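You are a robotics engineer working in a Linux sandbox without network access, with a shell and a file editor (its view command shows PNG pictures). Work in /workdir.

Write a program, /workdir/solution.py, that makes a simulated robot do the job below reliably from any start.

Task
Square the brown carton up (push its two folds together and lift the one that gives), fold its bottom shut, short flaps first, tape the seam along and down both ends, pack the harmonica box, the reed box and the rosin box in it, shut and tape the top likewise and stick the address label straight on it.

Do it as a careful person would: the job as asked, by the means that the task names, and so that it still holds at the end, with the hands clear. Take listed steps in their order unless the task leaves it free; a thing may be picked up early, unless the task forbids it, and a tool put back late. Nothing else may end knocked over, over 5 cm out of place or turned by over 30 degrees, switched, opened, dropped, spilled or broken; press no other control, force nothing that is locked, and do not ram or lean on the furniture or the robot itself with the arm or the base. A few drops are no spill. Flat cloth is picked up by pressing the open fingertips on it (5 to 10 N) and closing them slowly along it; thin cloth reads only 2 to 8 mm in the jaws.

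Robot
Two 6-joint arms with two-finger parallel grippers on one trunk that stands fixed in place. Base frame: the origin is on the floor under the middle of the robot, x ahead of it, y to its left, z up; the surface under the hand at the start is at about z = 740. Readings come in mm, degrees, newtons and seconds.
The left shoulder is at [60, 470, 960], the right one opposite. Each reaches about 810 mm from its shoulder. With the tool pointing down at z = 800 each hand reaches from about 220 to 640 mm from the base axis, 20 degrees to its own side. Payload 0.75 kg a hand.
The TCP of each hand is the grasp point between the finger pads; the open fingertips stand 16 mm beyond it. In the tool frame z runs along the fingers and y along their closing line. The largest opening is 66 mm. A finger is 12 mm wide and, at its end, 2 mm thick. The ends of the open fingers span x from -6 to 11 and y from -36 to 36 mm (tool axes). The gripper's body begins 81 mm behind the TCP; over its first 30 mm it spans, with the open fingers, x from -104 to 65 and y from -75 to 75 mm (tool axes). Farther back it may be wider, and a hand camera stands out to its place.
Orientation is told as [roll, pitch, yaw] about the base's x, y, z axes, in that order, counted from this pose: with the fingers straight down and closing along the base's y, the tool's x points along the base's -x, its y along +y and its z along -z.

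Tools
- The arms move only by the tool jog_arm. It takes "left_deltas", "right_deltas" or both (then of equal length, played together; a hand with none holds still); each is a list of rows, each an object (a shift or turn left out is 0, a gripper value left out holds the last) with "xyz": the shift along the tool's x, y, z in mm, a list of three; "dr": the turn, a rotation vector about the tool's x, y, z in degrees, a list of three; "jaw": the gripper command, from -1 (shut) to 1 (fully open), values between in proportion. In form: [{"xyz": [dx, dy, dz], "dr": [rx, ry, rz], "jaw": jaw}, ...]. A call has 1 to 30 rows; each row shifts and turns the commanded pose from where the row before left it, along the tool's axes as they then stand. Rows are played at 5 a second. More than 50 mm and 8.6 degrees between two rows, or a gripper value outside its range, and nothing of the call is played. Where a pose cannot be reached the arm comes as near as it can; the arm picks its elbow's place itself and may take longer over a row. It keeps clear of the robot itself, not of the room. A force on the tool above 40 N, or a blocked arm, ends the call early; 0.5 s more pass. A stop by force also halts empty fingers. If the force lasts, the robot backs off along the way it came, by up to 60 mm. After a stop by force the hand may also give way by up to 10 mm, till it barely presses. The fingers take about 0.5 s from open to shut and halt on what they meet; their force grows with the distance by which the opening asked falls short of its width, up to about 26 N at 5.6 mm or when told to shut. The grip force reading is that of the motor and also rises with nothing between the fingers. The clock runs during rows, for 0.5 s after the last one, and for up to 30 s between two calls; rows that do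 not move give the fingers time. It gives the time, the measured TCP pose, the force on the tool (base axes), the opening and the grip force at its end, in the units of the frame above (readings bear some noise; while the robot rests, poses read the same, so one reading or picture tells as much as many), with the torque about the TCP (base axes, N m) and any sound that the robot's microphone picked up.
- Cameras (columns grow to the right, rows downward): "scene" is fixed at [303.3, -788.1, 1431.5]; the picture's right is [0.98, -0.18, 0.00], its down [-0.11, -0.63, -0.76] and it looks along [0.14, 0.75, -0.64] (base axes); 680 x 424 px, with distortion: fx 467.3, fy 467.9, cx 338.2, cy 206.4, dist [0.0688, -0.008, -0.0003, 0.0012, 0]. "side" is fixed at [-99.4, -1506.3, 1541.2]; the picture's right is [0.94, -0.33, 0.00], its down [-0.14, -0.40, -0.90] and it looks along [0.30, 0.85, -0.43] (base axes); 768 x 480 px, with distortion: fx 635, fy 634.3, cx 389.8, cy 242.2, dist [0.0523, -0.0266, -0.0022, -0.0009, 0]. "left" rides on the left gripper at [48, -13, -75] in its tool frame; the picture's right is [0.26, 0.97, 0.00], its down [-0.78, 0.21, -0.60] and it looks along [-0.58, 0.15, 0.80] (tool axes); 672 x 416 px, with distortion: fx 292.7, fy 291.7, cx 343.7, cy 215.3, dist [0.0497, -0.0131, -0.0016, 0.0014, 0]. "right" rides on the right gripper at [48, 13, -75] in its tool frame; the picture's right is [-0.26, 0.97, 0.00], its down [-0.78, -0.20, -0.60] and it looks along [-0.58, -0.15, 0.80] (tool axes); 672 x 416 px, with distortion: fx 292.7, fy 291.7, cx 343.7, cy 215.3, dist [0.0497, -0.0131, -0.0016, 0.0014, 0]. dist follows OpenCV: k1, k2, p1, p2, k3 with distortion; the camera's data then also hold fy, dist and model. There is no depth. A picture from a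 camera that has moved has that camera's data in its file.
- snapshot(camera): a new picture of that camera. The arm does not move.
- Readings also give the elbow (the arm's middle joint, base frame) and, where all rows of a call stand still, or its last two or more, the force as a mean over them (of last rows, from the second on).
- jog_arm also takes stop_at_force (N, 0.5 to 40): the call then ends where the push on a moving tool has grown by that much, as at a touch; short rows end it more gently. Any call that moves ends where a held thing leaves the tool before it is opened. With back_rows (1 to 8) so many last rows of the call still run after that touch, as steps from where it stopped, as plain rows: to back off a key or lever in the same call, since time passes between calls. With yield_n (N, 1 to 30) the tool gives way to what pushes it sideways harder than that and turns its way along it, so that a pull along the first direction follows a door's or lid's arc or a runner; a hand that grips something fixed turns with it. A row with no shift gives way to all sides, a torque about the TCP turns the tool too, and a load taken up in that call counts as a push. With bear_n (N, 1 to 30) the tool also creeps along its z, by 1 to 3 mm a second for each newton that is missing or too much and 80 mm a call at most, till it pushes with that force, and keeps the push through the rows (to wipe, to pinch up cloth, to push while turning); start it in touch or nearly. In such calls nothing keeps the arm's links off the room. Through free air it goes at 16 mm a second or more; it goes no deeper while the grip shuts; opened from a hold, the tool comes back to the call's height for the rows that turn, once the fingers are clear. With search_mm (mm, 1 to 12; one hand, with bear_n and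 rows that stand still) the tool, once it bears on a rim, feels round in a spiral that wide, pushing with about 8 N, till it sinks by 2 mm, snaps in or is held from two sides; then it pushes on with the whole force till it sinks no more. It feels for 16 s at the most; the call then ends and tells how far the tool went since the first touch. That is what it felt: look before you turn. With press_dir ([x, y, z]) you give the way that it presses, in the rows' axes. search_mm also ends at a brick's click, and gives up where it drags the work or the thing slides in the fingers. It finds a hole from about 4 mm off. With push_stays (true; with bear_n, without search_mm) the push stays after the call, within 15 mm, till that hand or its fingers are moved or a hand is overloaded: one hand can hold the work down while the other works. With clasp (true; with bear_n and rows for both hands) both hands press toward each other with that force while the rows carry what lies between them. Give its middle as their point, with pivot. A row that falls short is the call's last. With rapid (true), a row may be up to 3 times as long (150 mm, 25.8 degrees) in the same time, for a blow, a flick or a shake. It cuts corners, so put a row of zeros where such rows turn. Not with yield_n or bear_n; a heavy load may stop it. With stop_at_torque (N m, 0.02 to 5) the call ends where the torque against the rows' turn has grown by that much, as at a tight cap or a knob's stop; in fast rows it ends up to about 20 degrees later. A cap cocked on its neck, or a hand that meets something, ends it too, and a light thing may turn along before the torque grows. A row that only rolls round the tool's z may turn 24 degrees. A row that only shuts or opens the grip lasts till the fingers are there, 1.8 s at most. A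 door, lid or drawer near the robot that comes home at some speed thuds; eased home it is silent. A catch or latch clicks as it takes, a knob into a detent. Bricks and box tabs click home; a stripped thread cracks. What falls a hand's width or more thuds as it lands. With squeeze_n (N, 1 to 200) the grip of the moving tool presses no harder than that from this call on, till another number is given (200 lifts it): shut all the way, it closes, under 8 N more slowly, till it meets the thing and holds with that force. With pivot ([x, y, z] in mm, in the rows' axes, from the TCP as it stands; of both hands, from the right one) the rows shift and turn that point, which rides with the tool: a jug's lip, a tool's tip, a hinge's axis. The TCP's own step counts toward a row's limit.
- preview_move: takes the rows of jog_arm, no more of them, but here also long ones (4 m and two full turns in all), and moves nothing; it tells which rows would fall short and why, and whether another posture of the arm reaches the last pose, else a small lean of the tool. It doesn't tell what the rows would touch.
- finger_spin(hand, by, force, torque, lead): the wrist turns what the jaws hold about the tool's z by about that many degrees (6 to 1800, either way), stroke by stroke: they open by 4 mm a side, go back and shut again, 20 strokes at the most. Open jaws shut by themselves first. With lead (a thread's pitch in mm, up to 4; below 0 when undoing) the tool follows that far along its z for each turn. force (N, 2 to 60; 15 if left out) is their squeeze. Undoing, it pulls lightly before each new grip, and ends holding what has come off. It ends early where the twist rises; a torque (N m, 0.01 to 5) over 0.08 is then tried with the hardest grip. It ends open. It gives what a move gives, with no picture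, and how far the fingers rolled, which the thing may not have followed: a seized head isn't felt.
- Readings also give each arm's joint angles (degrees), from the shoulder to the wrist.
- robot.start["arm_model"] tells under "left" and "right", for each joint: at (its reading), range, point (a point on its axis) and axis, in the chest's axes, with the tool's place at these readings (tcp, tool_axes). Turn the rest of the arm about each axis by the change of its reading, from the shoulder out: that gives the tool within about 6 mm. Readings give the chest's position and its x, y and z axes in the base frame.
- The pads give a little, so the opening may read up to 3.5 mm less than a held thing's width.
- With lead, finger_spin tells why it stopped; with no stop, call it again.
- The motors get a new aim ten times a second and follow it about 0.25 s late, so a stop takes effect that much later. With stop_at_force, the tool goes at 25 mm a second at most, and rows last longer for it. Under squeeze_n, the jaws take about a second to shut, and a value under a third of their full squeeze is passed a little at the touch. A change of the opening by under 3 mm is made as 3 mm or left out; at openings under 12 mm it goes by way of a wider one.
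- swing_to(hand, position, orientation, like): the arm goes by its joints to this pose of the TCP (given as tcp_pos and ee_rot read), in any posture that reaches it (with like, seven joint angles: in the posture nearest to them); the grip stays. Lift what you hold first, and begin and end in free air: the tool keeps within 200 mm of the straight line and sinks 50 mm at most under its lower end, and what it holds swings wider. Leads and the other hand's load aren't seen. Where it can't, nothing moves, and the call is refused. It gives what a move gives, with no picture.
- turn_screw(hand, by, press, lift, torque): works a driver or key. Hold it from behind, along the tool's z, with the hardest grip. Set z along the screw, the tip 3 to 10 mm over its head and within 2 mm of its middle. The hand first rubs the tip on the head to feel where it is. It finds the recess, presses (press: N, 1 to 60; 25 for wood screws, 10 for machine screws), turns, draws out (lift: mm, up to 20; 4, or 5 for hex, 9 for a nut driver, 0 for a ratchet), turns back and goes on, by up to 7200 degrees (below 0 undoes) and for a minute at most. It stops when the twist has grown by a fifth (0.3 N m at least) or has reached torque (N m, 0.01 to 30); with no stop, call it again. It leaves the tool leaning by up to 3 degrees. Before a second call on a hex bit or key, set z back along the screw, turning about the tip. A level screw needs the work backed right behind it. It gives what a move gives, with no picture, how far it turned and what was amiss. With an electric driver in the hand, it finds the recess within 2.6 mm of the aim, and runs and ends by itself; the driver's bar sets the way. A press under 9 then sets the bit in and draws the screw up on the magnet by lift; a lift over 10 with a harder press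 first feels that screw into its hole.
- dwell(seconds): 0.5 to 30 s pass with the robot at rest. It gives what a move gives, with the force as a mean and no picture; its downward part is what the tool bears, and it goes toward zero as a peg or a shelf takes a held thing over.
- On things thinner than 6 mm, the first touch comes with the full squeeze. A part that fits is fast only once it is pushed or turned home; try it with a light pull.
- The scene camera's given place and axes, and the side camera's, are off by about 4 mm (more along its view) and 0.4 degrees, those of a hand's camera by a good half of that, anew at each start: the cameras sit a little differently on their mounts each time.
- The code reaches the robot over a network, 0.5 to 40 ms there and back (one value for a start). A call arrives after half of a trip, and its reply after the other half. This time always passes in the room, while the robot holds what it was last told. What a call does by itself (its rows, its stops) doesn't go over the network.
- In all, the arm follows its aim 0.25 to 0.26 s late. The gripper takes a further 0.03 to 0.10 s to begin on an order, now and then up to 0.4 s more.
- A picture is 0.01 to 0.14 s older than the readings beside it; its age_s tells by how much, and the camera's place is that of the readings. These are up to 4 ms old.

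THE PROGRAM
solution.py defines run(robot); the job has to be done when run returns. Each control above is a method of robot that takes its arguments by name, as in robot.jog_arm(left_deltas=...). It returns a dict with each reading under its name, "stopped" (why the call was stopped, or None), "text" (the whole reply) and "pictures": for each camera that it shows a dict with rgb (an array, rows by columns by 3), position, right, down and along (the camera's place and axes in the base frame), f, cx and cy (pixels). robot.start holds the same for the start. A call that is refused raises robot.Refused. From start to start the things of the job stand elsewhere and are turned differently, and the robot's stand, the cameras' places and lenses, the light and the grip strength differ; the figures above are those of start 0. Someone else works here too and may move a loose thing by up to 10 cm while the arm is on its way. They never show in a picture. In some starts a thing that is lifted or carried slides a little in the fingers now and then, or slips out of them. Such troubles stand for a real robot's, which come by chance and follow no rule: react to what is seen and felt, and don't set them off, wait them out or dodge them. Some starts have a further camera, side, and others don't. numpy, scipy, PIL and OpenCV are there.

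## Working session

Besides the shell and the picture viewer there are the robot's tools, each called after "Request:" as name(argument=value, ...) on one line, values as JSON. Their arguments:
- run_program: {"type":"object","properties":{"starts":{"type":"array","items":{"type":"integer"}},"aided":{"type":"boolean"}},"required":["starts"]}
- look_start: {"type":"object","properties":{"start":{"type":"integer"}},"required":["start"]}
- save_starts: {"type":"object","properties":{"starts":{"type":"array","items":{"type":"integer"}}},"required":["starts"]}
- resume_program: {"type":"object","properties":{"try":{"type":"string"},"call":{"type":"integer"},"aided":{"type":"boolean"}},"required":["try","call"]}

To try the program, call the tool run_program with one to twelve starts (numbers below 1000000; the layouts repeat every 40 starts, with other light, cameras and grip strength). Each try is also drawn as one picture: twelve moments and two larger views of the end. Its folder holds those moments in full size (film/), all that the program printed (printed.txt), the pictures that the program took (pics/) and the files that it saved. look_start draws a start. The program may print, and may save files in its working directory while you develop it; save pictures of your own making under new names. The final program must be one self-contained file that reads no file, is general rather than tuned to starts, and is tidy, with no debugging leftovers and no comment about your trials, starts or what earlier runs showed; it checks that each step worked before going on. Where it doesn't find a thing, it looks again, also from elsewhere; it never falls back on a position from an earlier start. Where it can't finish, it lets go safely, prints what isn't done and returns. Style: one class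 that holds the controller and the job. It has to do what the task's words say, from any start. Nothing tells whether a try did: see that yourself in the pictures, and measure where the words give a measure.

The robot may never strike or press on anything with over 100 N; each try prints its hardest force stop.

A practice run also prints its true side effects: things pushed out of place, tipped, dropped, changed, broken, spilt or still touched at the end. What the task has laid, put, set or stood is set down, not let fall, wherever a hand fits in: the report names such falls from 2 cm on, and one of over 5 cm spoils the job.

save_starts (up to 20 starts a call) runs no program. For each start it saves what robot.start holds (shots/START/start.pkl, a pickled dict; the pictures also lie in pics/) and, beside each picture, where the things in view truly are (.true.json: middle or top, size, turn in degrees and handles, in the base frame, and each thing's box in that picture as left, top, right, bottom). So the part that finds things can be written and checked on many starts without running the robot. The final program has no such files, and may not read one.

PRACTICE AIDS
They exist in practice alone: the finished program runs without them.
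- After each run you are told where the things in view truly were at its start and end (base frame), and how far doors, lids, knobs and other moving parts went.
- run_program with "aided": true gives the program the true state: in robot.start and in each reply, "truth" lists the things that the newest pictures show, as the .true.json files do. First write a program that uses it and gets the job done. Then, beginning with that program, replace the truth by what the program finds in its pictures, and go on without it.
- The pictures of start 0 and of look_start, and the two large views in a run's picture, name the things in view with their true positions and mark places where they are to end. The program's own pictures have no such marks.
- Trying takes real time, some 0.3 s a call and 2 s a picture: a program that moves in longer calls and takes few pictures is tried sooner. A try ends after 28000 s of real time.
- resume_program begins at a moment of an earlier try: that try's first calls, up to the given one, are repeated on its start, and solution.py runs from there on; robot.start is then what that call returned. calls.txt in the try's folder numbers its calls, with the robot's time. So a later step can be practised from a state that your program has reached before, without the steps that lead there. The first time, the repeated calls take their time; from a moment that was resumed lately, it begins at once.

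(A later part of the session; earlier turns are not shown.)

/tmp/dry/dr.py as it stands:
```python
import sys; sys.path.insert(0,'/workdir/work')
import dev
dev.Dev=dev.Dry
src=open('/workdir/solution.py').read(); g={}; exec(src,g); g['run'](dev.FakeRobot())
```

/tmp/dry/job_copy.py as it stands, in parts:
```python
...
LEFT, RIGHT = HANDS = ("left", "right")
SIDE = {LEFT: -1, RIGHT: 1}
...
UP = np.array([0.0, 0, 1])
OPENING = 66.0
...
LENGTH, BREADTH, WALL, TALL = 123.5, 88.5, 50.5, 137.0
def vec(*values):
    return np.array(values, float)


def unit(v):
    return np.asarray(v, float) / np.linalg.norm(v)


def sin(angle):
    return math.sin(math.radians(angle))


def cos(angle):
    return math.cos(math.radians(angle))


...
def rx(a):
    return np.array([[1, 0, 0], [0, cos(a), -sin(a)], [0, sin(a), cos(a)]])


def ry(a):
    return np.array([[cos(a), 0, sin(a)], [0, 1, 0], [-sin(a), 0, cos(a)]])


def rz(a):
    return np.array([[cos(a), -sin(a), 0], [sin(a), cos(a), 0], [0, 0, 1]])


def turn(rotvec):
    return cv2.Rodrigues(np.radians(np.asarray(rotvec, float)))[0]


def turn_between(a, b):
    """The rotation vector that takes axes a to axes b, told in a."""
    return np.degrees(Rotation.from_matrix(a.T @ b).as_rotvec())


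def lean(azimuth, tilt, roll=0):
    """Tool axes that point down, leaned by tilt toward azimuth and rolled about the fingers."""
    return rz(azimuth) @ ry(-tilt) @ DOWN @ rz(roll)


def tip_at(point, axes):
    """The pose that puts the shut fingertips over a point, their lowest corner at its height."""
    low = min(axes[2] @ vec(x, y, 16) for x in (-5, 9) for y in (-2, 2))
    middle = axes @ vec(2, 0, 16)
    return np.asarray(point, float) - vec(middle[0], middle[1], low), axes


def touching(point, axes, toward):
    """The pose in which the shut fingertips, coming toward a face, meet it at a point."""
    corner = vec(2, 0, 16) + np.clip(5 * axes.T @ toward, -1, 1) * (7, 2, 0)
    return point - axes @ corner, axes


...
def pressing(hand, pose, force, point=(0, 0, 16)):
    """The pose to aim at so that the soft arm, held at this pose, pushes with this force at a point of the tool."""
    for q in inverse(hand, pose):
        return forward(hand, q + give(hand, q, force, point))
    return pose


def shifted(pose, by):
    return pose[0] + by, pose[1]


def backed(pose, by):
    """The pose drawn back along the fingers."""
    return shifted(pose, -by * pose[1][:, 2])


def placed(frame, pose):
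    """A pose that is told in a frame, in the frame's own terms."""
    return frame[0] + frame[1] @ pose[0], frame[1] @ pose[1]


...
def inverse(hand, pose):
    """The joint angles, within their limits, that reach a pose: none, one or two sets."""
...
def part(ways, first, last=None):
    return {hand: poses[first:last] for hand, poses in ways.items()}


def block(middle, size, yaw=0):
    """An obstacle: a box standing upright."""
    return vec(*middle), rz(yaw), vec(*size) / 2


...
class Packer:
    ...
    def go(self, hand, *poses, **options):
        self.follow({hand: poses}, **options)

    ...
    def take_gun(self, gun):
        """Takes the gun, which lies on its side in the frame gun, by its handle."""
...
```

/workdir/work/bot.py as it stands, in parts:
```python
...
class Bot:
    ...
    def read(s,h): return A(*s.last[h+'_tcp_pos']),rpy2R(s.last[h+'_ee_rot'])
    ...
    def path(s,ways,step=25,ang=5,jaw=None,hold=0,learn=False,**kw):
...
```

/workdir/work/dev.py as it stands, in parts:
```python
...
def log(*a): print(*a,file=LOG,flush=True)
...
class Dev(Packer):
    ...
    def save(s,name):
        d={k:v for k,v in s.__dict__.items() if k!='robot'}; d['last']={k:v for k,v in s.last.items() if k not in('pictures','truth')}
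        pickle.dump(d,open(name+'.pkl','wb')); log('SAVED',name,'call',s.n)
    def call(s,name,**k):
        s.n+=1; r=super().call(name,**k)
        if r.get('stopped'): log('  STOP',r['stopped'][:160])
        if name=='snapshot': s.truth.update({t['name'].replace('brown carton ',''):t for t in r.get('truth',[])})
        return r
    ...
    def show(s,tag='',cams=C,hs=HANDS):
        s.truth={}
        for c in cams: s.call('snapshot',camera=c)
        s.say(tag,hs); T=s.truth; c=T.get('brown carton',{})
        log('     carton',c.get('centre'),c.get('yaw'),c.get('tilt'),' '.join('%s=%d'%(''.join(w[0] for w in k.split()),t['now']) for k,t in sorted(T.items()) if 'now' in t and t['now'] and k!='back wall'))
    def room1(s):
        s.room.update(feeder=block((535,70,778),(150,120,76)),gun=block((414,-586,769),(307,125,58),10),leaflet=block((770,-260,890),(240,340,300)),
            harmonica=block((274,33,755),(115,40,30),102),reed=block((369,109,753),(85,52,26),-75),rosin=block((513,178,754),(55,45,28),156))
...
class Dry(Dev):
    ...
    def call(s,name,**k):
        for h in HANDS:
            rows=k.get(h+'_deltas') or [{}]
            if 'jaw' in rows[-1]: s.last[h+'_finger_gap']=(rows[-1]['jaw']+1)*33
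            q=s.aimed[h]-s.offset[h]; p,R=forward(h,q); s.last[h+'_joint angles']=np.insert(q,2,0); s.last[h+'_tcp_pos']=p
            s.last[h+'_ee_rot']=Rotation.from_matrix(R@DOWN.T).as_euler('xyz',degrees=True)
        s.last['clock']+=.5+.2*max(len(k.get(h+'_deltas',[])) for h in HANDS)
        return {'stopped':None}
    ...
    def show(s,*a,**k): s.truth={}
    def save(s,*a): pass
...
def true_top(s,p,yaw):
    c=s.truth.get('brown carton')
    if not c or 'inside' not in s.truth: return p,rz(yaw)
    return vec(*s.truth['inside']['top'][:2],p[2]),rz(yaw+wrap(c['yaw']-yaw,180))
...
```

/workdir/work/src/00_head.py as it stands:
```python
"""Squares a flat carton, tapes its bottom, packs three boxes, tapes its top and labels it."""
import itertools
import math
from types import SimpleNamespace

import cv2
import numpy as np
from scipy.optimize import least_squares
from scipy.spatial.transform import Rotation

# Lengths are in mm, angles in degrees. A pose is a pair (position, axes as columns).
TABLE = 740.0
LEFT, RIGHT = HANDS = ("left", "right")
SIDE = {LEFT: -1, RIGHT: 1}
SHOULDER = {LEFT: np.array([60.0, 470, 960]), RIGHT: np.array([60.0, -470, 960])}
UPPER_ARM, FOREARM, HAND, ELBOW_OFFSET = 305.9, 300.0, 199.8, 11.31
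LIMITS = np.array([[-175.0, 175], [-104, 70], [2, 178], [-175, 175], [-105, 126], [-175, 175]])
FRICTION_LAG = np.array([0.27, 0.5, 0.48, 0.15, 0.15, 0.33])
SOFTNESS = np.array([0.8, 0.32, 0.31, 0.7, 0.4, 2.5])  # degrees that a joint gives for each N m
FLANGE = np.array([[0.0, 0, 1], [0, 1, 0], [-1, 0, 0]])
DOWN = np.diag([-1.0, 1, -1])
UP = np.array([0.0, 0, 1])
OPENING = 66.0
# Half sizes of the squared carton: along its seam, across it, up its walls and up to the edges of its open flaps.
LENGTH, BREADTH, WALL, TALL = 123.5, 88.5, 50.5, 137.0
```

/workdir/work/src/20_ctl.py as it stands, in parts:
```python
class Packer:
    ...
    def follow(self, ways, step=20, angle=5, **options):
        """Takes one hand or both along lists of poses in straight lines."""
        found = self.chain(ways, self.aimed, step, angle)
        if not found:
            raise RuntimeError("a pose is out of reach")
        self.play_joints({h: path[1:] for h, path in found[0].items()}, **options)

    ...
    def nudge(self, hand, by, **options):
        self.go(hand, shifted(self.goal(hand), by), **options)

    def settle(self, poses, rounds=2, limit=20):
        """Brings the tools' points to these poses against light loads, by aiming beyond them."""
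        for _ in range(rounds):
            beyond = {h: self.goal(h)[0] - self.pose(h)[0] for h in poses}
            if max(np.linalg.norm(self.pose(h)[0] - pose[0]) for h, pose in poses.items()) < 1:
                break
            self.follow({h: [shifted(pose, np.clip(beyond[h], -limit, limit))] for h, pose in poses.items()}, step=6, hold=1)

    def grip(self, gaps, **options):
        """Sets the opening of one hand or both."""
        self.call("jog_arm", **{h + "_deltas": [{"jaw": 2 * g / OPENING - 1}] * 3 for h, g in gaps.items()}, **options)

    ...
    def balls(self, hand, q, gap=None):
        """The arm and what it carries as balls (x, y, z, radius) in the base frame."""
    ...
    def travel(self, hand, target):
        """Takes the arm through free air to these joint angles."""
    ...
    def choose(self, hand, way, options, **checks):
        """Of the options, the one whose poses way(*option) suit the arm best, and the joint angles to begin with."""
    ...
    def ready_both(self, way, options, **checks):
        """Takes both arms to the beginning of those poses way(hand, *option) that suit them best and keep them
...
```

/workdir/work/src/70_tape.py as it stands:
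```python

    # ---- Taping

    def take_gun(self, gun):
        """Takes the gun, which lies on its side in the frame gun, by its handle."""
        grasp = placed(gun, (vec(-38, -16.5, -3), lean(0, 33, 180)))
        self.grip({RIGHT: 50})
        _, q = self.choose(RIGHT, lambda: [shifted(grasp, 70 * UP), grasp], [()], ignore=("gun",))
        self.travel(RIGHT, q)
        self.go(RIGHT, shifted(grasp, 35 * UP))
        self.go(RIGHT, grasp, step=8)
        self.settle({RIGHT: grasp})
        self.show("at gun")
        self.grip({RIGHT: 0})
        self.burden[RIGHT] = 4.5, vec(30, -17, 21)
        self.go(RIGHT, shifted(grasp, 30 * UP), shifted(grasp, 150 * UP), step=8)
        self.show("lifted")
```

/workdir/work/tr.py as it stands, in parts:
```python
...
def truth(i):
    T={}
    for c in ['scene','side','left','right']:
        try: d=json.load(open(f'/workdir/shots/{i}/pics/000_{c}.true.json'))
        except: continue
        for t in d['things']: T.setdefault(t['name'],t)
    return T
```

```bash
cd /workdir
cat > work/src/60_fold.py <<'E'

    # ---- Folding the flaps

    def fold_short(self, top, over=150):
        """Folds in both short flaps of the opening top, so far and for so long that they spring back to level."""
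        def push(hand, angle, roll, back=0):
            end = SIDE[hand]
            normal = vec(end * cos(angle), 0, sin(angle))
            point = vec(end * 120, 0, -3.5) + 64 * vec(-end * sin(angle), 0, cos(angle)) + (3.5 + back) * normal
            tool = lean(90 + 90 * end, np.interp(angle, (95, 150), (42, 8)), roll)
            return placed(top, touching(point, tool, -normal))

        def way(hand, roll):
            return [shifted(push(hand, 0, roll, 15), 45 * UP), push(hand, 0, roll, 12),
                    *[push(hand, a, roll) for a in np.linspace(0, over, 10)],
                    push(hand, 120, roll, 5), push(hand, 95, roll, 10), backed(push(hand, 90, roll, 30), 70)]

        self.grip({h: 0 for h in HANDS})
        ways = self.ready_both(way, {h: [(0,), (180,)] for h in HANDS}, ignore=("carton",))
        self.follow(part(ways, 1, -3), step=8)
        for seconds in (4, 8, 16):
            self.settle({h: ways[h][-4] for h in HANDS})
            self.call("dwell", seconds=seconds)
        self.show("dwelt", ("scene",))
        self.follow(part(ways, -3), step=12)
        self.show("free")

    def fold_long(self, top, side, angle=80):
        """Takes a long flap by its left edge and turns it in, pressing the carton on the table meanwhile."""
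        def pinch(angle, tilt, roll, back=0):
            flap = placed(top, (vec(0, side * (BREADTH - 1.75), 0), rx(side * angle)))
            return placed(flap, (vec(-LENGTH + 14 - back, 0, 64), lean(0, tilt, roll)))

        angles = np.linspace(0, angle, 9)

        def way(*option):
            return [pinch(0, *option, 55), *[pinch(a, *option) for a in angles], pinch(0.6 * angle, *option),
                    pinch(0.6 * angle, *option, 55)]

        self.grip({LEFT: 36})
        option, q = self.choose(LEFT, way, itertools.product((85, 75), (0, 180)), ignore=("carton",))
        self.travel(LEFT, q)
        self.go(LEFT, pinch(0, *option), step=8)
        self.show("at")
        self.grip({LEFT: 0})
        self.show("pinched")
        forces = np.interp(angles, (0, 20, 45, 80), (8, 9, 5, 2.5))
        for a, f in zip(angles, forces):
            self.go(LEFT, pressing(LEFT, pinch(a, *option), -f * UP, (0, 0, 0)), step=8)
            self.show("%d" % a, ("scene",))
        self.go(LEFT, *[pinch(a, *option) for a in (0.8 * angle, 0.6 * angle)], step=8)
        self.grip({LEFT: 20})
        self.go(LEFT, way(*option)[-1], step=10)
        self.show("free")

    def hold_shut(self, top, force=14):
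        """Presses both long flaps down with the open left fingers astride the seam."""
        def press(tilt, roll, height, force=0):
            pose = placed(top, tip_at((-70, 0, 3.5 + height), lean(0, tilt, roll)))
            return pressing(LEFT, pose, -force * UP)

        self.grip({LEFT: OPENING})
        option, q = self.choose(LEFT, lambda *o: [press(*o, 90), press(*o, 0)], itertools.product((35, 45), (0, 180)), ignore=("carton",))
        self.travel(LEFT, q)
        self.go(LEFT, press(*option, 50), press(*option, 0), press(*option, 0, force), step=6)
        self.show("held")
E
cat > solution.py <<'E'
import sys; sys.path.insert(0,'/workdir/work')
from dev import *
def run(robot):
    b=Dev(robot,'040/s3'); b.room1()
    top=b.true_top(vec(378,-144,927),-50)
    b.room['carton']=block((*top[0][:2],876),(247,177,274),-50)
    b.fold_short(top)
    b.travel(RIGHT,inverse(RIGHT,(vec(380,-480,1000),lean(0,20,180)))[0])
    b.save('s4')
    for side in (1,-1):
        top=b.true_top(top[0],-50); log(top[0])
        b.fold_long(top,side)
    b.save('s5')
    top=b.true_top(top[0],-50); log(top[0])
    b.hold_shut(top)
    b.save('s6')
    b.take_gun((vec(414,-586,769),rz(10)))
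    b.save('s7')
E
cd /tmp/dry; python3 dr.py
```

```text
   both choose (180,) (180,) score 11Traceback (most recent call last):
  File "/tmp/dry/dr.py", line 4, in <module>
    src=open('/workdir/solution.py').read(); g={}; exec(src,g); g['run'](dev.FakeRobot())
                                                                ~~~~~~~~^^^^^^^^^^^^^^^^^
  File "<string>", line 8, in run
IndexError: list index out of range
```

```bash
cd /workdir; sed -i 's/b.travel(RIGHT,inverse(RIGHT,(vec(380,-480,1000),lean(0,20,180)))\[0\])/b.travel(RIGHT,inverse(RIGHT,(vec(380,-480,1000),lean(0,20,0)))[0])/' solution.py; cd /tmp/dry; python3 dr.py
```

```text
   both choose (180,) (180,) score 11
   left chooses (85, 0) score 24
   left chooses (85, 0) score 28
   left chooses (45, 0) score 11
   right chooses () score 19
```

Request:
resume_program(try="040_start1", call=83, aided=true)

```text
start 1: the program ran to its end; ended at 339 s after 102 calls; force stops 0; side effects: post carton back bottom is still touched; post gun is still touched; post carton front bottom is still touched; picture: runs/044_start1/film.png
truly, at the start (base frame, mm): brown carton middle [390.0, -165.0, 742.0], turned -90.0 degrees; harmonica box middle [274.0, 33.0, 755.0], turned 102.0 degrees; brown carton inside top [345.0, -165.0, 828.0], turned -90.0 degrees; reed box middle [369.0, 109.0, 753.0], turned -75.0 degrees; rosin box middle [513.0, 178.0, 754.0], turned 156.0 degrees; address label middle [520.0, 70.0, 815.0], turned -90.0 degrees; brown carton back wall middle [390.0, -335.0, 752.0], turned to 178.0 degrees (shut 90.0, open 0.0); brown carton back top flap middle [484.0, -335.0, 752.0], turned to 0.0 degrees (shut 90.0, open 0.0); brown carton front top flap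 middle [484.0, -165.0, 742.0], turned to 0.0 degrees (shut 90.0, open 0.0); brown carton left wall middle [390.0, -130.0, 749.0], turned to 2.0 degrees (shut 90.0, open 0.0); brown carton left top flap middle [480.0, -130.0, 749.0], turned to 0.0 degrees (shut 90.0, open 0.0); brown carton back bottom flap middle [296.0, -335.0, 752.0], turned to 0.0 degrees (shut 90.0, open 0.0); brown carton front bottom flap middle [296.0, -165.0, 742.0], turned to 0.0 degrees (shut 90.0, open 0.0); brown carton left bottom flap middle [300.0, -130.0, 749.0], turned to 0.0 degrees (shut 90.0, open 0.0); label feeder middle [546.0, 70.0, 777.0], turned -90.0 degrees; blue tape gun middle [414.0, -586.0, 769.0], turned 10.0 degrees
truly, at the end (base frame, mm): brown carton middle [260.0, -195.0, 876.0], turned -55.0 degrees; harmonica box middle [250.0, 33.0, 755.0], turned 81.0 degrees; brown carton inside top [330.0, -145.0, 921.0], turned -55.0 degrees; reed box middle [369.0, 109.0, 753.0], turned -75.0 degrees; rosin box middle [513.0, 178.0, 754.0], turned 156.0 degrees; address label middle [520.0, 70.0, 815.0], turned -90.0 degrees; brown carton left bottom flap middle [285.0, -82.0, 923.0], turned to 89.3 degrees (shut 90.0, open 0.0); blue tape gun middle [415.0, -587.0, 922.0], turned 10.0 degrees; brown carton back bottom flap middle [369.0, -120.0, 941.0], turned to 71.4 degrees (shut 90.0, open 0.0); brown carton left wall middle [261.0, -46.0, 876.0], turned to 89.2 degrees (shut 90.0, open 0.0); brown carton front bottom flap middle [294.0, -170.0, 934.0], turned to 79.8 degrees (shut 90.0, open 0.0); brown carton back wall middle [403.0, -96.0, 876.0], turned to 90.8 degrees (shut 90.0, open 0.0); brown carton right bottom flap middle [377.0, -209.0, 923.0], turned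 to 89.2 degrees (shut 90.0, open 0.0); brown carton left top flap middle [261.0, -46.0, 786.0], turned to -0.0 degrees (shut 90.0, open 0.0); brown carton back top flap middle [404.0, -95.0, 783.0], turned to -2.0 degrees (shut 90.0, open 0.0); brown carton right wall middle [402.0, -245.0, 876.0], turned to 89.2 degrees (shut 90.0, open 0.0)
truly, parts that move: brown carton back wall turns from 90 (shut) to 0 (open) degrees: 178 at the start, 90.1 to 178 on the way, 90.8 at the end; brown carton back top flap turns from 90 (shut) to 0 (open) degrees: 0 at the start, -2 to 1.2 on the way, -2 at the end; brown carton front top flap turns from 90 (shut) to 0 (open) degrees: 0 at the start, 0 to 7.3 on the way, 7.3 at the end; brown carton left wall turns from 90 (shut) to 0 (open) degrees: 2 at the start, 2 to 89.9 on the way, 89.2 at the end; brown carton left top flap turns from 90 (shut) to 0 (open) degrees: 0 at the start, 0 to 0 on the way, -0 at the end; brown carton back bottom flap turns from 90 (shut) to 0 (open) degrees: 0 at the start, -1.3 to 78.4 on the way, 71.4 at the end; brown carton front bottom flap turns from 90 (shut) to 0 (open) degrees: 0 at the start, -0.1 to 80.9 on the way, 79.8 at the end; brown carton left bottom flap turns from 90 (shut) to 0 (open) degrees: 0 at the start, 0 to 145.4 on the way, 89.3 at the end
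```

```bash
cd /workdir; work/lg
```

```text
   both choose (180,) (180,) score 11
dwelt #99 t=235 L p[321 -77 889] e[3.1 0.  1.7] F[0 2 1] g0.0 R p[ 425 -202  886] e[-3.8  3.9  1. ] F[0 2 0] g0.0
     carton [304.0, -187.0, 876.0] -50.0 90 bbf=-1 fbf=0 ftf=0 lbf=139 lw=87 rbf=146 rw=87
free #102 t=238 L p[ 303  -54 1021] e[-0.9  0.5 -3.7] F[ 4 -9  1] g0.0 R p[ 445 -223 1023] e[ 0.3 -0.2 -1.6] F[-8 -2 -2] g0.0
     carton [304.0, -187.0, 876.0] -50.0 90 bbf=-1 fbf=0 ftf=0 lbf=84 lw=87 rbf=89 rw=87
SAVED s4 call 103
[ 370. -131.  927.]
   left chooses (85, 0) score 29
at #109 t=260 L p[363  10 991] e[-2.7  1.3  0.3] F[-3  5  1] g35.9 R p[ 379 -480  995] e[-1.   0.  -5.3] F[0 0 1] g0.0
     carton [304.0, -187.0, 876.0] -50.0 90 bbf=-1 btf=1 fbf=0 lbf=84 lw=87 rbf=89 rw=87
pinched #112 t=261 L p[365  10 991] e[-1.5  1.4 -0.1] F[-3  5  2] g2.5 R p[ 379 -480  995] e[-1.  -0.1 -5.4] F[0 1 0] g0.0
     carton [304.0, -187.0, 876.0] -50.0 90 bbf=0 btf=1 fbf=0 lbf=84 lw=87 rbf=89 rw=87
0 #114 t=263 L p[364  10 991] e[ 0.3 -1.7 22.4] F[ 1 -2 14] g2.3 R p[ 379 -480  994] e[-1.1 -0.1 -5.5] F[-1  0  0] g0.0
     carton [303.0, -187.0, 877.0] -50.0 90 bbf=0 btf=1 fbf=0 lbf=84 lw=87 rbf=89 rw=87
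10 #116 t=264 L p[356   3 990] e[ 1.  -1.9 24. ] F[-2  6  9] g2.5 R p[ 379 -480  994] e[-1.1 -0.1 -5.6] F[0 1 2] g0.0
     carton [304.0, -187.0, 876.0] -50.0 90 bbf=9 btf=1 fbf=0 lbf=84 lw=87 rbf=89 rw=87
20 #118 t=265 L p[348  -4 987] e[ 1.  -2.2 25.2] F[-3  7 12] g2.5 R p[ 379 -480  994] e[-1.1 -0.2 -5.6] F[0 0 1] g0.0
     carton [304.0, -187.0, 876.0] -50.0 90 bbf=18 btf=0 fbf=0 lbf=84 lw=87 rbf=89 rw=87
30 #120 t=266 L p[340 -10 982] e[ 0.1 -1.8 20.7] F[-3  8 12] g2.5 R p[ 379 -480  994] e[-1.1 -0.2 -5.7] F[0 0 0] g0.0
     carton [304.0, -187.0, 876.0] -50.0 90 bbf=28 btf=0 fbf=0 lbf=84 lw=87 rbf=89 rw=87
40 #122 t=267 L p[333 -17 976] e[-0.7 -1.9 16. ] F[-2  6  8] g2.5 R p[ 379 -480  994] e[-1.2 -0.2 -5.7] F[-1  1  1] g0.0
     carton [304.0, -188.0, 876.0] -50.0 90 bbf=39 btf=0 fbf=0 ftf=1 lbf=84 lw=87 rbf=89
50 #124 t=268 L p[326 -23 968] e[-1.2 -2.1 13.1] F[-2  6  8] g2.5 R p[ 379 -480  994] e[-1.2 -0.3 -5.8] F[0 1 0] g0.0
     carton [304.0, -189.0, 876.0] -50.0 90 bbf=48 btf=0 fbf=0 ftf=1 lbf=85 lw=87 rbf=89
60 #126 t=269 L p[322 -27 959] e[-1.3 -1.7 11. ] F[-2  6  6] g2.5 R p[ 379 -480  994] e[-1.2 -0.3 -5.8] F[-1  1  2] g0.0
     carton [304.0, -189.0, 876.0] -50.0 90 bbf=58 btf=0 fbf=0 ftf=1 lbf=86 lw=87 rbf=89
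70 #128 t=270 L p[318 -30 949] e[-1.5 -1.8  9.3] F[-1  4  6] g2.5 R p[ 379 -480  994] e[-1.1 -0.2 -5.9] F[0 1 0] g0.0
     carton [304.0, -189.0, 876.0] -50.0 90 bbf=68 btf=0 fbf=0 ftf=1 lbf=87 lw=87 rbf=89 rw=87
80 #130 t=271 L p[315 -32 939] e[-2.3 -1.3  7.3] F[0 4 4] g2.5 R p[ 379 -480  994] e[-1.1 -0.3 -5.9] F[0 1 1] g0.0
     carton [304.0, -189.0, 877.0] -50.0 90 bbf=78 btf=0 fbf=0 ftf=1 lbf=88 lw=87 rbf=89 rw=87
free #135 t=277 L p[292  21 968] e[-2.2  0.8 -1.9] F[ 2 -5 -4] g20.4 R p[ 379 -480  994] e[-1.2 -0.4 -6.1] F[-1 -1  1] g0.0
     carton [302.0, -188.0, 876.0] -50.0 90 bbf=38 btf=0 fbf=0 ftf=0 lbf=84 lw=87 rbf=89
[ 369. -133.  927.]
   left chooses (85, 0) score 33
at #140 t=286 L p[ 233 -103  992] e[1.2 1.8 1.1] F[-1  7  2] g36.3 R p[ 379 -480  994] e[-1.2 -0.5 -6.3] F[0 0 0] g0.0
     carton [302.0, -188.0, 876.0] -50.0 90 bbf=38 fbf=0 ftf=0 lbf=84 lw=87 rbf=89 rw=87
pinched #143 t=287 L p[ 233 -104  992] e[0.9 0.5 1.2] F[-2  7  1] g2.3 R p[ 379 -481  994] e[-1.2 -0.6 -6.4] F[-1  0  0] g0.0
     carton [303.0, -188.0, 876.0] -50.0 90 bbf=38 fbf=0 ftf=0 lbf=84 lw=88 rbf=89 rw=88
0 #145 t=288 L p[ 233 -104  992] e[ 1.4 -2.5 25.5] F[ 0 -4 14] g2.3 R p[ 379 -481  994] e[-1.2 -0.6 -6.4] F[-1  1  0] g0.0
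     carton [304.0, -187.0, 877.0] -50.0 90 bbf=38 fbf=0 ftf=0 lbf=84 lw=87 rbf=89 rw=87
10 #147 t=290 L p[241 -97 992] e[ 1.2 -2.9 27.3] F[ 1 -8  8] g2.3 R p[ 379 -481  994] e[-1.2 -0.6 -6.4] F[-2  1  1] g0.0
     carton [304.0, -187.0, 877.0] -50.0 90 bbf=38 fbf=8 ftf=0 lbf=84 lw=88 rbf=89 rw=88
20 #149 t=290 L p[249 -90 989] e[ 1.2 -3.3 29. ] F[ 1 -7  9] g2.3 R p[ 379 -481  994] e[-1.2 -0.6 -6.4] F[0 1 0] g0.0
     carton [303.0, -187.0, 877.0] -51.0 90 bbf=38 fbf=18 ftf=0 lbf=85 lw=88 rbf=89 rw=88
30 #151 t=292 L p[257 -83 984] e[ 1.6 -2.3 23.9] F[ 1 -6  7] g2.3 R p[ 379 -481  994] e[-1.2 -0.6 -6.4] F[-1  1  0] g0.0
     carton [303.0, -187.0, 877.0] -51.0 90 bbf=37 fbf=28 ftf=0 lbf=85 lw=89 rbf=89 rw=89
40 #153 t=293 L p[264 -76 978] e[ 0.6 -0.2 19.4] F[ 1 -2  8] g2.5 R p[ 379 -481  993] e[-1.3 -0.9 -6.7] F[-1  0  1] g0.0
     carton [301.0, -187.0, 878.0] -51.0 90 bbf=37 fbf=38 ftf=0 lbf=86 lw=89 rbf=89 rw=89
50 #155 t=294 L p[272 -72 969] e[ 2.8 -0.7 14.6] F[ 2 -2  9] g2.3 R p[ 379 -481  993] e[-1.3 -0.9 -6.7] F[ 0 -1  1] g0.0
     carton [303.0, -188.0, 877.0] -50.0 90 bbf=37 btf=0 fbf=49 ftf=1 lbf=87 lw=89 rbf=89 rw=89
60 #157 t=295 L p[277 -67 959] e[ 2.9 -0.1 11.8] F[ 1 -3  8] g2.3 R p[ 379 -481  993] e[-1.3 -0.9 -6.7] F[0 0 1] g0.0
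     carton [302.0, -187.0, 877.0] -51.0 90 bbf=37 btf=0 fbf=59 ftf=1 lbf=88 lw=89 rbf=89 rw=89
70 #159 t=296 L p[280 -64 949] e[2.4 0.8 9.1] F[ 1 -2  7] g2.3 R p[ 379 -481  993] e[-1.3 -0.9 -6.7] F[ 0 -1  0] g0.0
     carton [301.0, -187.0, 877.0] -51.0 90 bbf=37 btf=0 fbf=69 ftf=1 lbf=88 lw=89 rbf=89 rw=89
80 #161 t=298 L p[282 -62 940] e[2.1 0.6 8.5] F[0 0 8] g2.3 R p[ 379 -481  993] e[-1.3 -0.9 -6.7] F[0 1 0] g0.0
     carton [301.0, -187.0, 876.0] -51.0 90 bbf=37 btf=0 fbf=77 ftf=1 lbf=89 lw=89 rbf=89 rw=89
free #166 t=303 L p[232 -32 965] e[-1.4  0.6 -5. ] F[ 2 -6 -4] g20.4 R p[ 379 -481  993] e[-1.3 -1.  -6.8] F[0 0 1] g0.0
     carton [278.0, -176.0, 876.0] -57.0 90 bbf=37 btf=0 fbf=38 ftf=1 lbf=87 lw=89 rbf=89
SAVED s5 call 166
[ 351. -129.  927.]
   left chooses (45, 0) score 11
held #172 t=320 L p[317 -58 951] e[13.6 -8.3 44.1] F[ 2 -4 22] g65.3 R p[ 379 -481  993] e[-1.3 -1.  -7.1] F[-1  0  1] g0.0
     carton [261.0, -194.0, 876.0] -55.0 90 bbf=69 btf=-1 fbf=80 ftf=7 lbf=89 lw=89 rbf=89 rw=89
SAVED s6 call 172
   right chooses () score 19
at gun #181 t=333 L p[317 -58 949] e[13.8 -7.7 42.9] F[ 1 -2 23] g65.9 R p[ 377 -608  764] e[-1.2 -0.6 -2.3] F[ 2 -2 -2] g49.8
     carton [260.0, -195.0, 876.0] -55.0 90 bbf=71 btf=-2 fbf=79 lbf=89 lw=89 rbf=89 rw=89
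lifted #185 t=339 L p[317 -58 949] e[13.7 -7.7 42.9] F[ 1  0 23] g65.9 R p[ 378 -610  918] e[-1.4 -1.1  1.9] F[  1   0 -10] g21.8
     carton [260.0, -195.0, 876.0] -55.0 90 bbf=71 btf=-2 fbf=79 lbf=89 lw=89 rbf=89 rw=89
SAVED s7 call 185
```

```bash
cd /workdir
ls runs/019_start1/pics runs/020_start1/pics runs/017_start1/pics runs/016_start1/pics| head -80; cat work/gunx.py | head -60; cat /tmp/dry/tp.py
```

```text
runs/016_start1/pics:
057_side.json
057_side.png
058_scene.json
058_scene.png
060_scene.json
060_scene.png
064_scene.json
064_scene.png
066_scene.json
066_scene.png
070_scene.json
070_scene.png
072_scene.json
072_scene.png
078_scene.json
078_scene.png
080_scene.json
080_scene.png

runs/017_start1/pics:
000_left.json
000_left.png
000_right.json
000_right.png
000_scene.json
000_scene.png
000_side.json
000_side.png
003_right.json
003_right.png
007_side.json
007_side.png
008_scene.json
008_scene.png
009_right.json
009_right.png
011_right.json
011_right.png
013_side.json
013_side.png
014_scene.json
014_scene.png
015_right.json
015_right.png
017_side.json
017_side.png
018_scene.json
018_scene.png
019_right.json
019_right.png
022_side.json
022_side.png
023_scene.json
023_scene.png
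024_right.json
024_right.png

runs/019_start1/pics:
024_right.json
024_right.png
026_left.json
026_left.png
030_side.json
030_side.png
031_scene.json
031_scene.png
032_left.json
032_left.png
035_side.json
035_side.png
036_scene.json
036_scene.png
037_left.json
037_left.png
039_side.json
039_side.png
040_scene.json
040_scene.png
041_left.json
from bot import *
ROLLER=A(141.5,-49.5,0)
def gunpose(roller,az,th):
    """az: direction of X_t (opposite to travel)"""
    Rg=rz(az)@ry(th)@rx(90); return A(*roller)-Rg@ROLLER,Rg
def toolfor(b,roller,az,th):
    c,Rg=gunpose(roller,az,th); ct,Rt=b.mem['gun']; R=Rg@Rt.T; return c-R@ct,R
def gun(b,tag,cams=('side','scene')):
    b.truth={}
    for c in cams: b.snap(c)
    b.say(tag,['right']); t=b.truth.get('blue tape gun',{}); p,R=b.pose('right')
    if t: log('    ',t['centre'],t['yaw'],t['tilt'],'in tool: c',R.T@(A(*t['centre'])-p),'h',R.T@(A(*t['handles'][0])-p), 'M',b.last['right_moment'],'gf',b.last['right_grasp_force'])
    c=b.truth.get('brown carton',{}); log('     carton',c.get('centre'),c.get('yaw'),c.get('tilt'),' '.join('%s=%d'%(''.join(w[0] for w in k.split()),t['now']) for k,t in sorted(b.truth.items()) if 'now' in t and t['now']))
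    for k,t in b.truth.items():
        if 'tape' in k and 'gun' not in k: log('     ',t)
import sys; sys.path.insert(0,'/workdir/work')
from dev import *
b=Dry(FakeRobot()); b.quiet=True
ROLLER=vec(141.5,-49.5,0)
def tool(roller,az,th,tilt=33):
    Rg=rz(az)@ry(th)@rx(90); c=roller-Rg@ROLLER
    return c+Rg@vec(-38,-16.5,-3),Rg@lean(0,tilt,180)
def way(P,yaw,top):
    at=lambda x,z: vec(*P,top)+rz(yaw)@vec(x,0,z)
    return [tool(at(*p),yaw,th) for p,th in [((160,-50),88),((135,-50),88),((135,0),85),((123,12),75),((0,12),70),((-123,12),45),((-135,0),35),((-135,-50),35),((-135,-50),60),((-170,-40),60)]]
for yaw in (-90,-70,-55,-40,-25,-10,5):
    print('yaw',yaw)
    for x in (450,410,370,330):
        print(x,' '.join('%4d/%-4d'%tuple(max(-99,b.rate(RIGHT,way((x,y),yaw,t))[0]) for t in (927,841)) for y in range(-50,-400,-50)))
```

View /workdir/runs/044_start1/film.png

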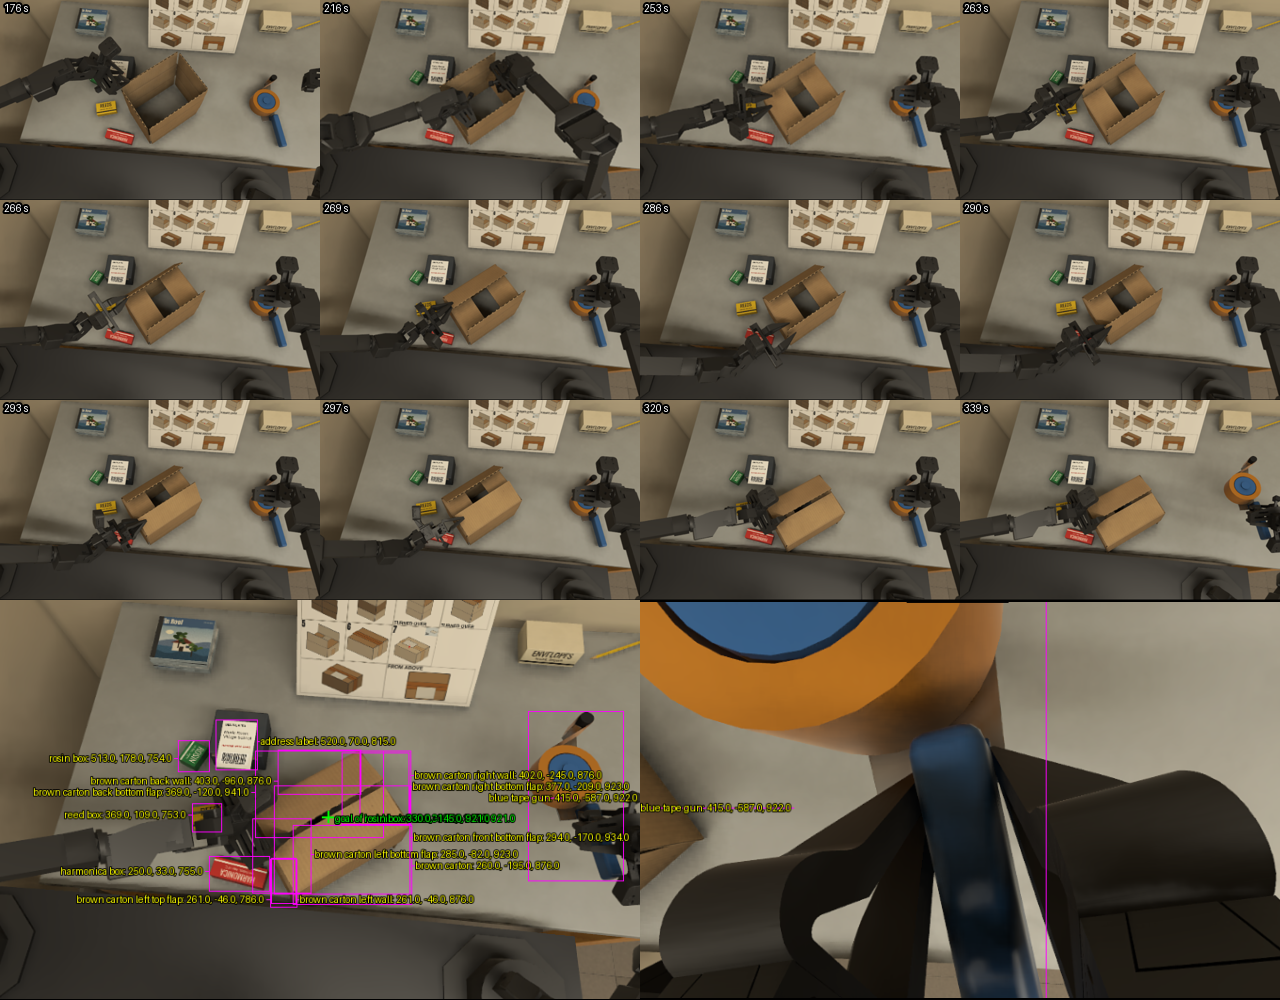

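```bash
cd /workdir; python3 - <<'E'
import re
p='work/src/60_fold.py'; s=open(p).read()
s=s.replace("""pinch(0.6 * angle, *option),
                    pinch(0.6 * angle, *option, 55)]""","""pinch(0.5 * angle, *option),
                    pinch(0.5 * angle, *option, 55)]""")
s=s.replace("""for a in (0.8 * angle, 0.6 * angle)], step=8)
        self.grip({LEFT: 20})""","""for a in (0.75 * angle, 0.5 * angle)], step=8)
        self.grip({LEFT: 36})""")
s=s[:s.index('    def hold_shut')]+'''    def hold_shut(self, top, force=14):
        """Presses the near long flap down with the right hand, then both with the open left fingers astride the seam."""
        def helper(tilt, roll, angle, back=0):
            normal = vec(0, -cos(angle), sin(angle))
            point = vec(50, 1.75 - BREADTH, 0) + 58 * vec(0, sin(angle), cos(angle)) + (1.75 + back) * normal
            return placed(top, touching(point, lean(90, tilt, roll), -normal))

        def press(tilt, roll, height, force=0):
            pose = placed(top, tip_at((-75, np.interp(height, (5, 52), (0, 13)), 2 + height), lean(0, tilt, roll)))
            return pressing(LEFT, pose, -force * UP)

        def way(hand, *option):
            if hand == LEFT:
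                return [press(*option, 95)] * 6 + [press(*option, height) for height in (52, 25, 0)]
            return [helper(*option, 30, 25), *[helper(*option, a) for a in (35, 50, 65, 78, 88, 88, 88, 88)]]

        self.grip({LEFT: OPENING, RIGHT: 0})
        ways = self.ready_both(way, {LEFT: list(itertools.product((35, 45), (0, 180))),
                                     RIGHT: list(itertools.product((25, 40), (0, 180)))}, ignore=("carton",))
        self.follow(part(ways, 1, 6), step=8)
        self.settle({RIGHT: ways[RIGHT][5]})
        self.show("near")
        self.go(LEFT, *ways[LEFT][6:], step=8)
        self.go(LEFT, pressing(LEFT, ways[LEFT][-1], -force * UP), step=6)
        self.show("both")
        self.nudge(RIGHT, 60 * UP)
        self.show("held")
'''
open(p,'w').write(s)
open('work/src/70_tape.py','w').write('''
    # ---- Taping

    def take_gun(self, gun):
        """Takes the gun, which lies on its side in the frame gun, by its handle."""
        self.on_gun = vec(-38, -16.5, -3), lean(0, 33, 180)
        grasp = placed(gun, self.on_gun)
        self.grip({RIGHT: 50})
        _, q = self.choose(RIGHT, lambda: [shifted(grasp, 70 * UP), grasp], [()], ignore=("gun",))
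        self.travel(RIGHT, q)
        self.go(RIGHT, shifted(grasp, 35 * UP))
        self.go(RIGHT, grasp, step=8)
        self.settle({RIGHT: grasp})
        self.show("at gun")
        self.grip({RIGHT: 0})
        self.burden[RIGHT] = 4.5, vec(30, -17, 21)
        self.load[RIGHT] = np.column_stack([(GUN[:, :3] - self.on_gun[0]) @ self.on_gun[1], GUN[:, 3]])
        self.go(RIGHT, shifted(grasp, 30 * UP), shifted(grasp, 150 * UP), step=8)
        del self.room["gun"]
        self.show("lifted")

    def rolling(self, top, x, z, pitch, force=(0, 0), y=0):
        """The right hand's pose with the gun's roller at x along the seam and z over the flaps, pushing with force."""
        axes = ry(pitch) @ rx(90)
        pose = placed(placed(top, (vec(x, y, z) - axes @ ROLLER, axes)), self.on_gun)
        return pressing(RIGHT, pose, top[1] @ vec(force[0], 0, force[1]), (ROLLER - self.on_gun[0]) @ self.on_gun[1])
''')
p='work/src/00_head.py'; s=open(p).read()
s=s.replace("LENGTH, BREADTH, WALL, TALL = 123.5, 88.5, 50.5, 137.0\n","""LENGTH, BREADTH, WALL, TALL = 123.5, 88.5, 50.5, 137.0
# The tape gun in its own frame, x from its handle to its nose: its roller's middle, and all of it as balls.
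ROLLER = np.array([141.5, -49.5, 0])
GUN = np.array([(x, -16.5, 0, 19) for x in (-140, -110, -80)] + [(38, 9.5, 0, 58), (100, -30, 0, 32), (141.5, -49.5, 0, 27)])
""")
open(p,'w').write(s)
E
cat >> work/dev.py <<'E'
def true_gun(s):
    """corrects on_gun from the truth"""
    t=s.truth.get('blue tape gun')
    if not t: return
    p,R=s.pose(RIGHT); c=R.T@(vec(*t['centre'])-p); h=R.T@(vec(*t['handles'][0])-p)
    G=s.on_gun[1].T  # gun axes in tool
    a,bb=unit(G@vec(-93.4,-17,0)),unit(h-c); G=turn(np.degrees(np.cross(a,bb)))@G
    new=(-G.T@c,G.T); old=s.on_gun
    log('   on_gun',new[0],turn_between(old[1],new[1]),'roller moved in tool',(ROLLER-new[0])@new[1]-(ROLLER-old[0])@old[1])
    s.on_gun=new
def roller(s,top):
    p,R=s.pose(RIGHT); r=p+R@((ROLLER-s.on_gun[0])@s.on_gun[1]); log('     roller',(r-top[0])@top[1],[ (k,t) for k,t in s.truth.items() if 'tape' in k and 'gun' not in k])
Dev.true_gun=true_gun; Dev.roller=roller
E
cat > solution.py <<'E'
import sys; sys.path.insert(0,'/workdir/work')
from dev import *
def run(robot):
    b=Dev(robot,'044/s5')
    top=b.true_top(vec(351,-129,927),-57); log(top[0])
    b.room['carton']=block((*top[0][:2],876),(247,177,250),-57)
    b.hold_shut(top)
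    top=b.true_top(top[0],-57); log(top[0])
    b.room['carton']=block((*top[0][:2],835),(247,177,190),-57)
    b.take_gun((vec(414,-586,769),rz(10)))
    r=lambda *a,**k: b.rolling(top,*a,**k)
    E=LENGTH+12
    _,q=b.choose(RIGHT,lambda:[r(E+35,-48,88),r(E,-48,88),r(E,0,85),r(LENGTH,15,75),r(0,15,70),r(-LENGTH,15,45),r(-E,-50,35)],[()],ignore=('carton',))
    b.travel(RIGHT,q)
    b.show('ready'); b.true_gun(); b.go(RIGHT,r(E+20,-48,88)); b.settle({RIGHT:r(E+20,-48,88)}); b.show('near'); b.roller(top)
    b.save('s7')
    A=('scene','side','left')
    b.go(RIGHT,r(E,-48,88),r(E,-48,88,(-6,0)),step=5); b.show('on',A); b.roller(top)
    b.go(RIGHT,r(E,-20,88,(-6,0)),step=5); b.show('up',A); b.roller(top)
    b.go(RIGHT,r(E,0,86,(-6,0)),*[r(LENGTH-2+12*cos(a),2+12*sin(a),86-a/9,(-6*cos(a),-8*sin(a))) for a in (30,60,90)],step=5); b.show('corner',A); b.roller(top)
    for x in (80,30,0):
        b.go(RIGHT,r(x,14,72,(0,-8)),step=8); b.show('top',A); b.roller(top)
    b.save('s8')
E
cd /tmp/dry; python3 dr.py; cat log.txt
```

```text
left [(26, (35, 0)), (17, (45, 0)), (10, (45, 180)), (5, (35, 180))]
right [(0, (25, 180)), (0, (25, 0)), (-9, (40, 0)), (-9, (40, 180))]
[ 298. -223. 1001.] 343 [(array([  50.,  -16.,  122.,   -9.,   50., -158.]), 80), (array([ 50., -16., 122., 171., -50.,  22.]), 80)]
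[ 320. -209.  986.] 353 [(array([  49.,  -11.,  120.,   -9.,   47., -160.]), 80), (array([ 49., -11., 120., 171., -47.,  20.]), 80)]
[ 329. -203.  976.] 357 [(array([  48.,   -8.,  119.,   -9.,   45., -160.]), 80), (array([ 48.,  -8., 119., 171., -45.,  20.]), 80)]
[ 342. -195.  967.] 364 [(array([  47.,   -5.,  118.,   -9.,   43., -160.]), 80), (array([ 47.,  -5., 118., 171., -43.,  20.]), 80)]
[ 351. -189.  957.] 368 [(array([  47.,   -2.,  116.,   -9.,   42., -161.]), 80), (array([ 47.,  -2., 116., 171., -42.,  19.]), 80)]
[ 352. -188.  947.] 365 [(array([  47.,   -1.,  117.,   -9.,   40., -160.]), 80), (array([ 47.,  -1., 117., 171., -40.,  20.]), 80)]
[ 352. -188.  947.] 365 [(array([  47.,   -1.,  117.,   -9.,   40., -160.]), 80), (array([ 47.,  -1., 117., 171., -40.,  20.]), 80)]
[ 352. -188.  947.] 365 [(array([  47.,   -1.,  117.,   -9.,   40., -160.]), 80), (array([ 47.,  -1., 117., 171., -40.,  20.]), 80)]
[ 352. -188.  947.] 365 [(array([  47.,   -1.,  117.,   -9.,   40., -160.]), 80), (array([ 47.,  -1., 117., 171., -40.,  20.]), 80)]
[ 351. -129.  927.]Traceback (most recent call last):
  File "/tmp/dry/dr.py", line 4, in <module>
    src=open('/workdir/solution.py').read(); g={}; exec(src,g); g['run'](dev.FakeRobot())
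                                                                ~~~~~~~~^^^^^^^^^^^^^^^^^
  File "<string>", line 7, in run
  File "/tmp/dry/job_copy.py", line 711, in hold_shut
    ways = self.ready_both(way, {LEFT: list(itertools.product((35, 45), (0, 180))),
                                 RIGHT: list(itertools.product((25, 40), (0, 180)))}, ignore=("carton",))
  File "/workdir/work/dev.py", line 70, in _both
    try: return Packer.ready_both(s,way,options,**k)
                ~~~~~~~~~~~~~~~~~^^^^^^^^^^^^^^^^^^^
  File "/tmp/dry/job_copy.py", line 485, in ready_both
    raise RuntimeError("the two hands have no room or reach for the next move")
RuntimeError: the two hands have no room or reach for the next move
```

```bash
cd /workdir; sed -i 's/point = vec(50, 1.75 - BREADTH, 0)/point = vec(70, 1.75 - BREADTH, 0)/; s/return \[helper(\*option, 30, 25), /return [shifted(helper(*option, 30, 20), 35 * UP), /' work/src/60_fold.py; cd /tmp/dry; python3 dr.py; cat log.txt
```

```text
   both choose (35, 0) (25, 0) score 21
   right chooses () score 19
   right chooses () score 9
[ 351. -129.  927.]
[ 351. -129.  927.]
     roller [155.5   0.  -48. ] []
     roller [109.9  -0.7 -47.7] []
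     roller [109.3  -0.4 -19.4] []
     roller [121.5  -9.1  -4.1] []
     roller [79.6 -8.3 -3.2] []
     roller [30.  -7.9 -3. ] []
     roller [ 0.2 -7.8 -3. ] []
```

Request:
resume_program(try="044_start1", call=166, aided=true)

```text
start 1: the program ran to its end; ended at 387 s after 62 calls; force stops 0; side effects: post carton back bottom is still touched; post carton front bottom is still touched; post gun is still touched; picture: runs/045_start1/film.png
truly, at the start (base frame, mm): brown carton middle [390.0, -165.0, 742.0], turned -90.0 degrees; harmonica box middle [274.0, 33.0, 755.0], turned 102.0 degrees; brown carton inside top [345.0, -165.0, 828.0], turned -90.0 degrees; reed box middle [369.0, 109.0, 753.0], turned -75.0 degrees; rosin box middle [513.0, 178.0, 754.0], turned 156.0 degrees; address label middle [520.0, 70.0, 815.0], turned -90.0 degrees; brown carton back wall middle [390.0, -335.0, 752.0], turned to 178.0 degrees (shut 90.0, open 0.0); brown carton back top flap middle [484.0, -335.0, 752.0], turned to 0.0 degrees (shut 90.0, open 0.0); brown carton front top flap middle [484.0, -165.0, 742.0], turned to 0.0 degrees (shut 90.0, open 0.0); brown carton left wall middle [390.0, -130.0, 749.0], turned to 2.0 degrees (shut 90.0, open 0.0); brown carton left top flap middle [480.0, -130.0, 749.0], turned to 0.0 degrees (shut 90.0, open 0.0); brown carton back bottom flap middle [296.0, -335.0, 752.0], turned to 0.0 degrees (shut 90.0, open 0.0); brown carton front bottom flap middle [296.0, -165.0, 742.0], turned to 0.0 degrees (shut 90.0, open 0.0); brown carton left bottom flap middle [300.0, -130.0, 749.0], turned to 0.0 degrees (shut 90.0, open 0.0); label feeder middle [546.0, 70.0, 777.0], turned -90.0 degrees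; blue tape gun middle [414.0, -586.0, 769.0], turned 10.0 degrees
truly, at the end (base frame, mm): brown carton middle [288.0, -172.0, 876.0], turned -56.0 degrees; harmonica box middle [250.0, 33.0, 755.0], turned 81.0 degrees; brown carton inside top [360.0, -123.0, 921.0], turned -56.0 degrees; reed box middle [369.0, 109.0, 753.0], turned -75.0 degrees; rosin box middle [513.0, 178.0, 754.0], turned 156.0 degrees; address label middle [520.0, 70.0, 815.0], turned -90.0 degrees; brown carton left bottom flap middle [316.0, -58.0, 923.0], turned to 90.0 degrees (shut 90.0, open 0.0); blue tape gun middle [366.0, -131.0, 1090.0], turned -56.0 degrees; brown carton left wall middle [292.0, -22.0, 876.0], turned to 89.6 degrees (shut 90.0, open 0.0); brown carton front bottom flap middle [324.0, -147.0, 927.0], turned to 90.3 degrees (shut 90.0, open 0.0); brown carton back bottom flap middle [397.0, -99.0, 927.0], turned to 90.3 degrees (shut 90.0, open 0.0); brown carton back wall middle [433.0, -75.0, 876.0], turned to 90.4 degrees (shut 90.0, open 0.0); brown carton right bottom flap middle [405.0, -188.0, 923.0], turned to 90.0 degrees (shut 90.0, open 0.0); brown carton left top flap middle [292.0, -22.0, 786.0], turned to -0.0 degrees (shut 90.0, open 0.0); brown carton front top flap middle [290.0, -171.0, 783.0], turned to 2.3 degrees (shut 90.0, open 0.0); brown carton back top flap middle [432.0, -75.0, 783.0], turned to 0.6 degrees (shut 90.0, open 0.0)
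truly, parts that move: brown carton back wall turns from 90 (shut) to 0 (open) degrees: 178 at the start, 90.1 to 178 on the way, 90.4 at the end; brown carton back top flap turns from 90 (shut) to 0 (open) degrees: 0 at the start, 0 to 4.3 on the way, 0.6 at the end; brown carton front top flap turns from 90 (shut) to 0 (open) degrees: 0 at the start, -1.3 to 2.3 on the way, 2.3 at the end; brown carton left wall turns from 90 (shut) to 0 (open) degrees: 2 at the start, 2 to 89.9 on the way, 89.6 at the end; brown carton left top flap turns from 90 (shut) to 0 (open) degrees: 0 at the start, 0 to 0 on the way, -0 at the end; brown carton back bottom flap turns from 90 (shut) to 0 (open) degrees: 0 at the start, -1.3 to 90.3 on the way, 90.3 at the end; brown carton front bottom flap turns from 90 (shut) to 0 (open) degrees: 0 at the start, -0.1 to 90.3 on the way, 90.3 at the end; brown carton left bottom flap turns from 90 (shut) to 0 (open) degrees: 0 at the start, 0 to 145.4 on the way, 90 at the end
```

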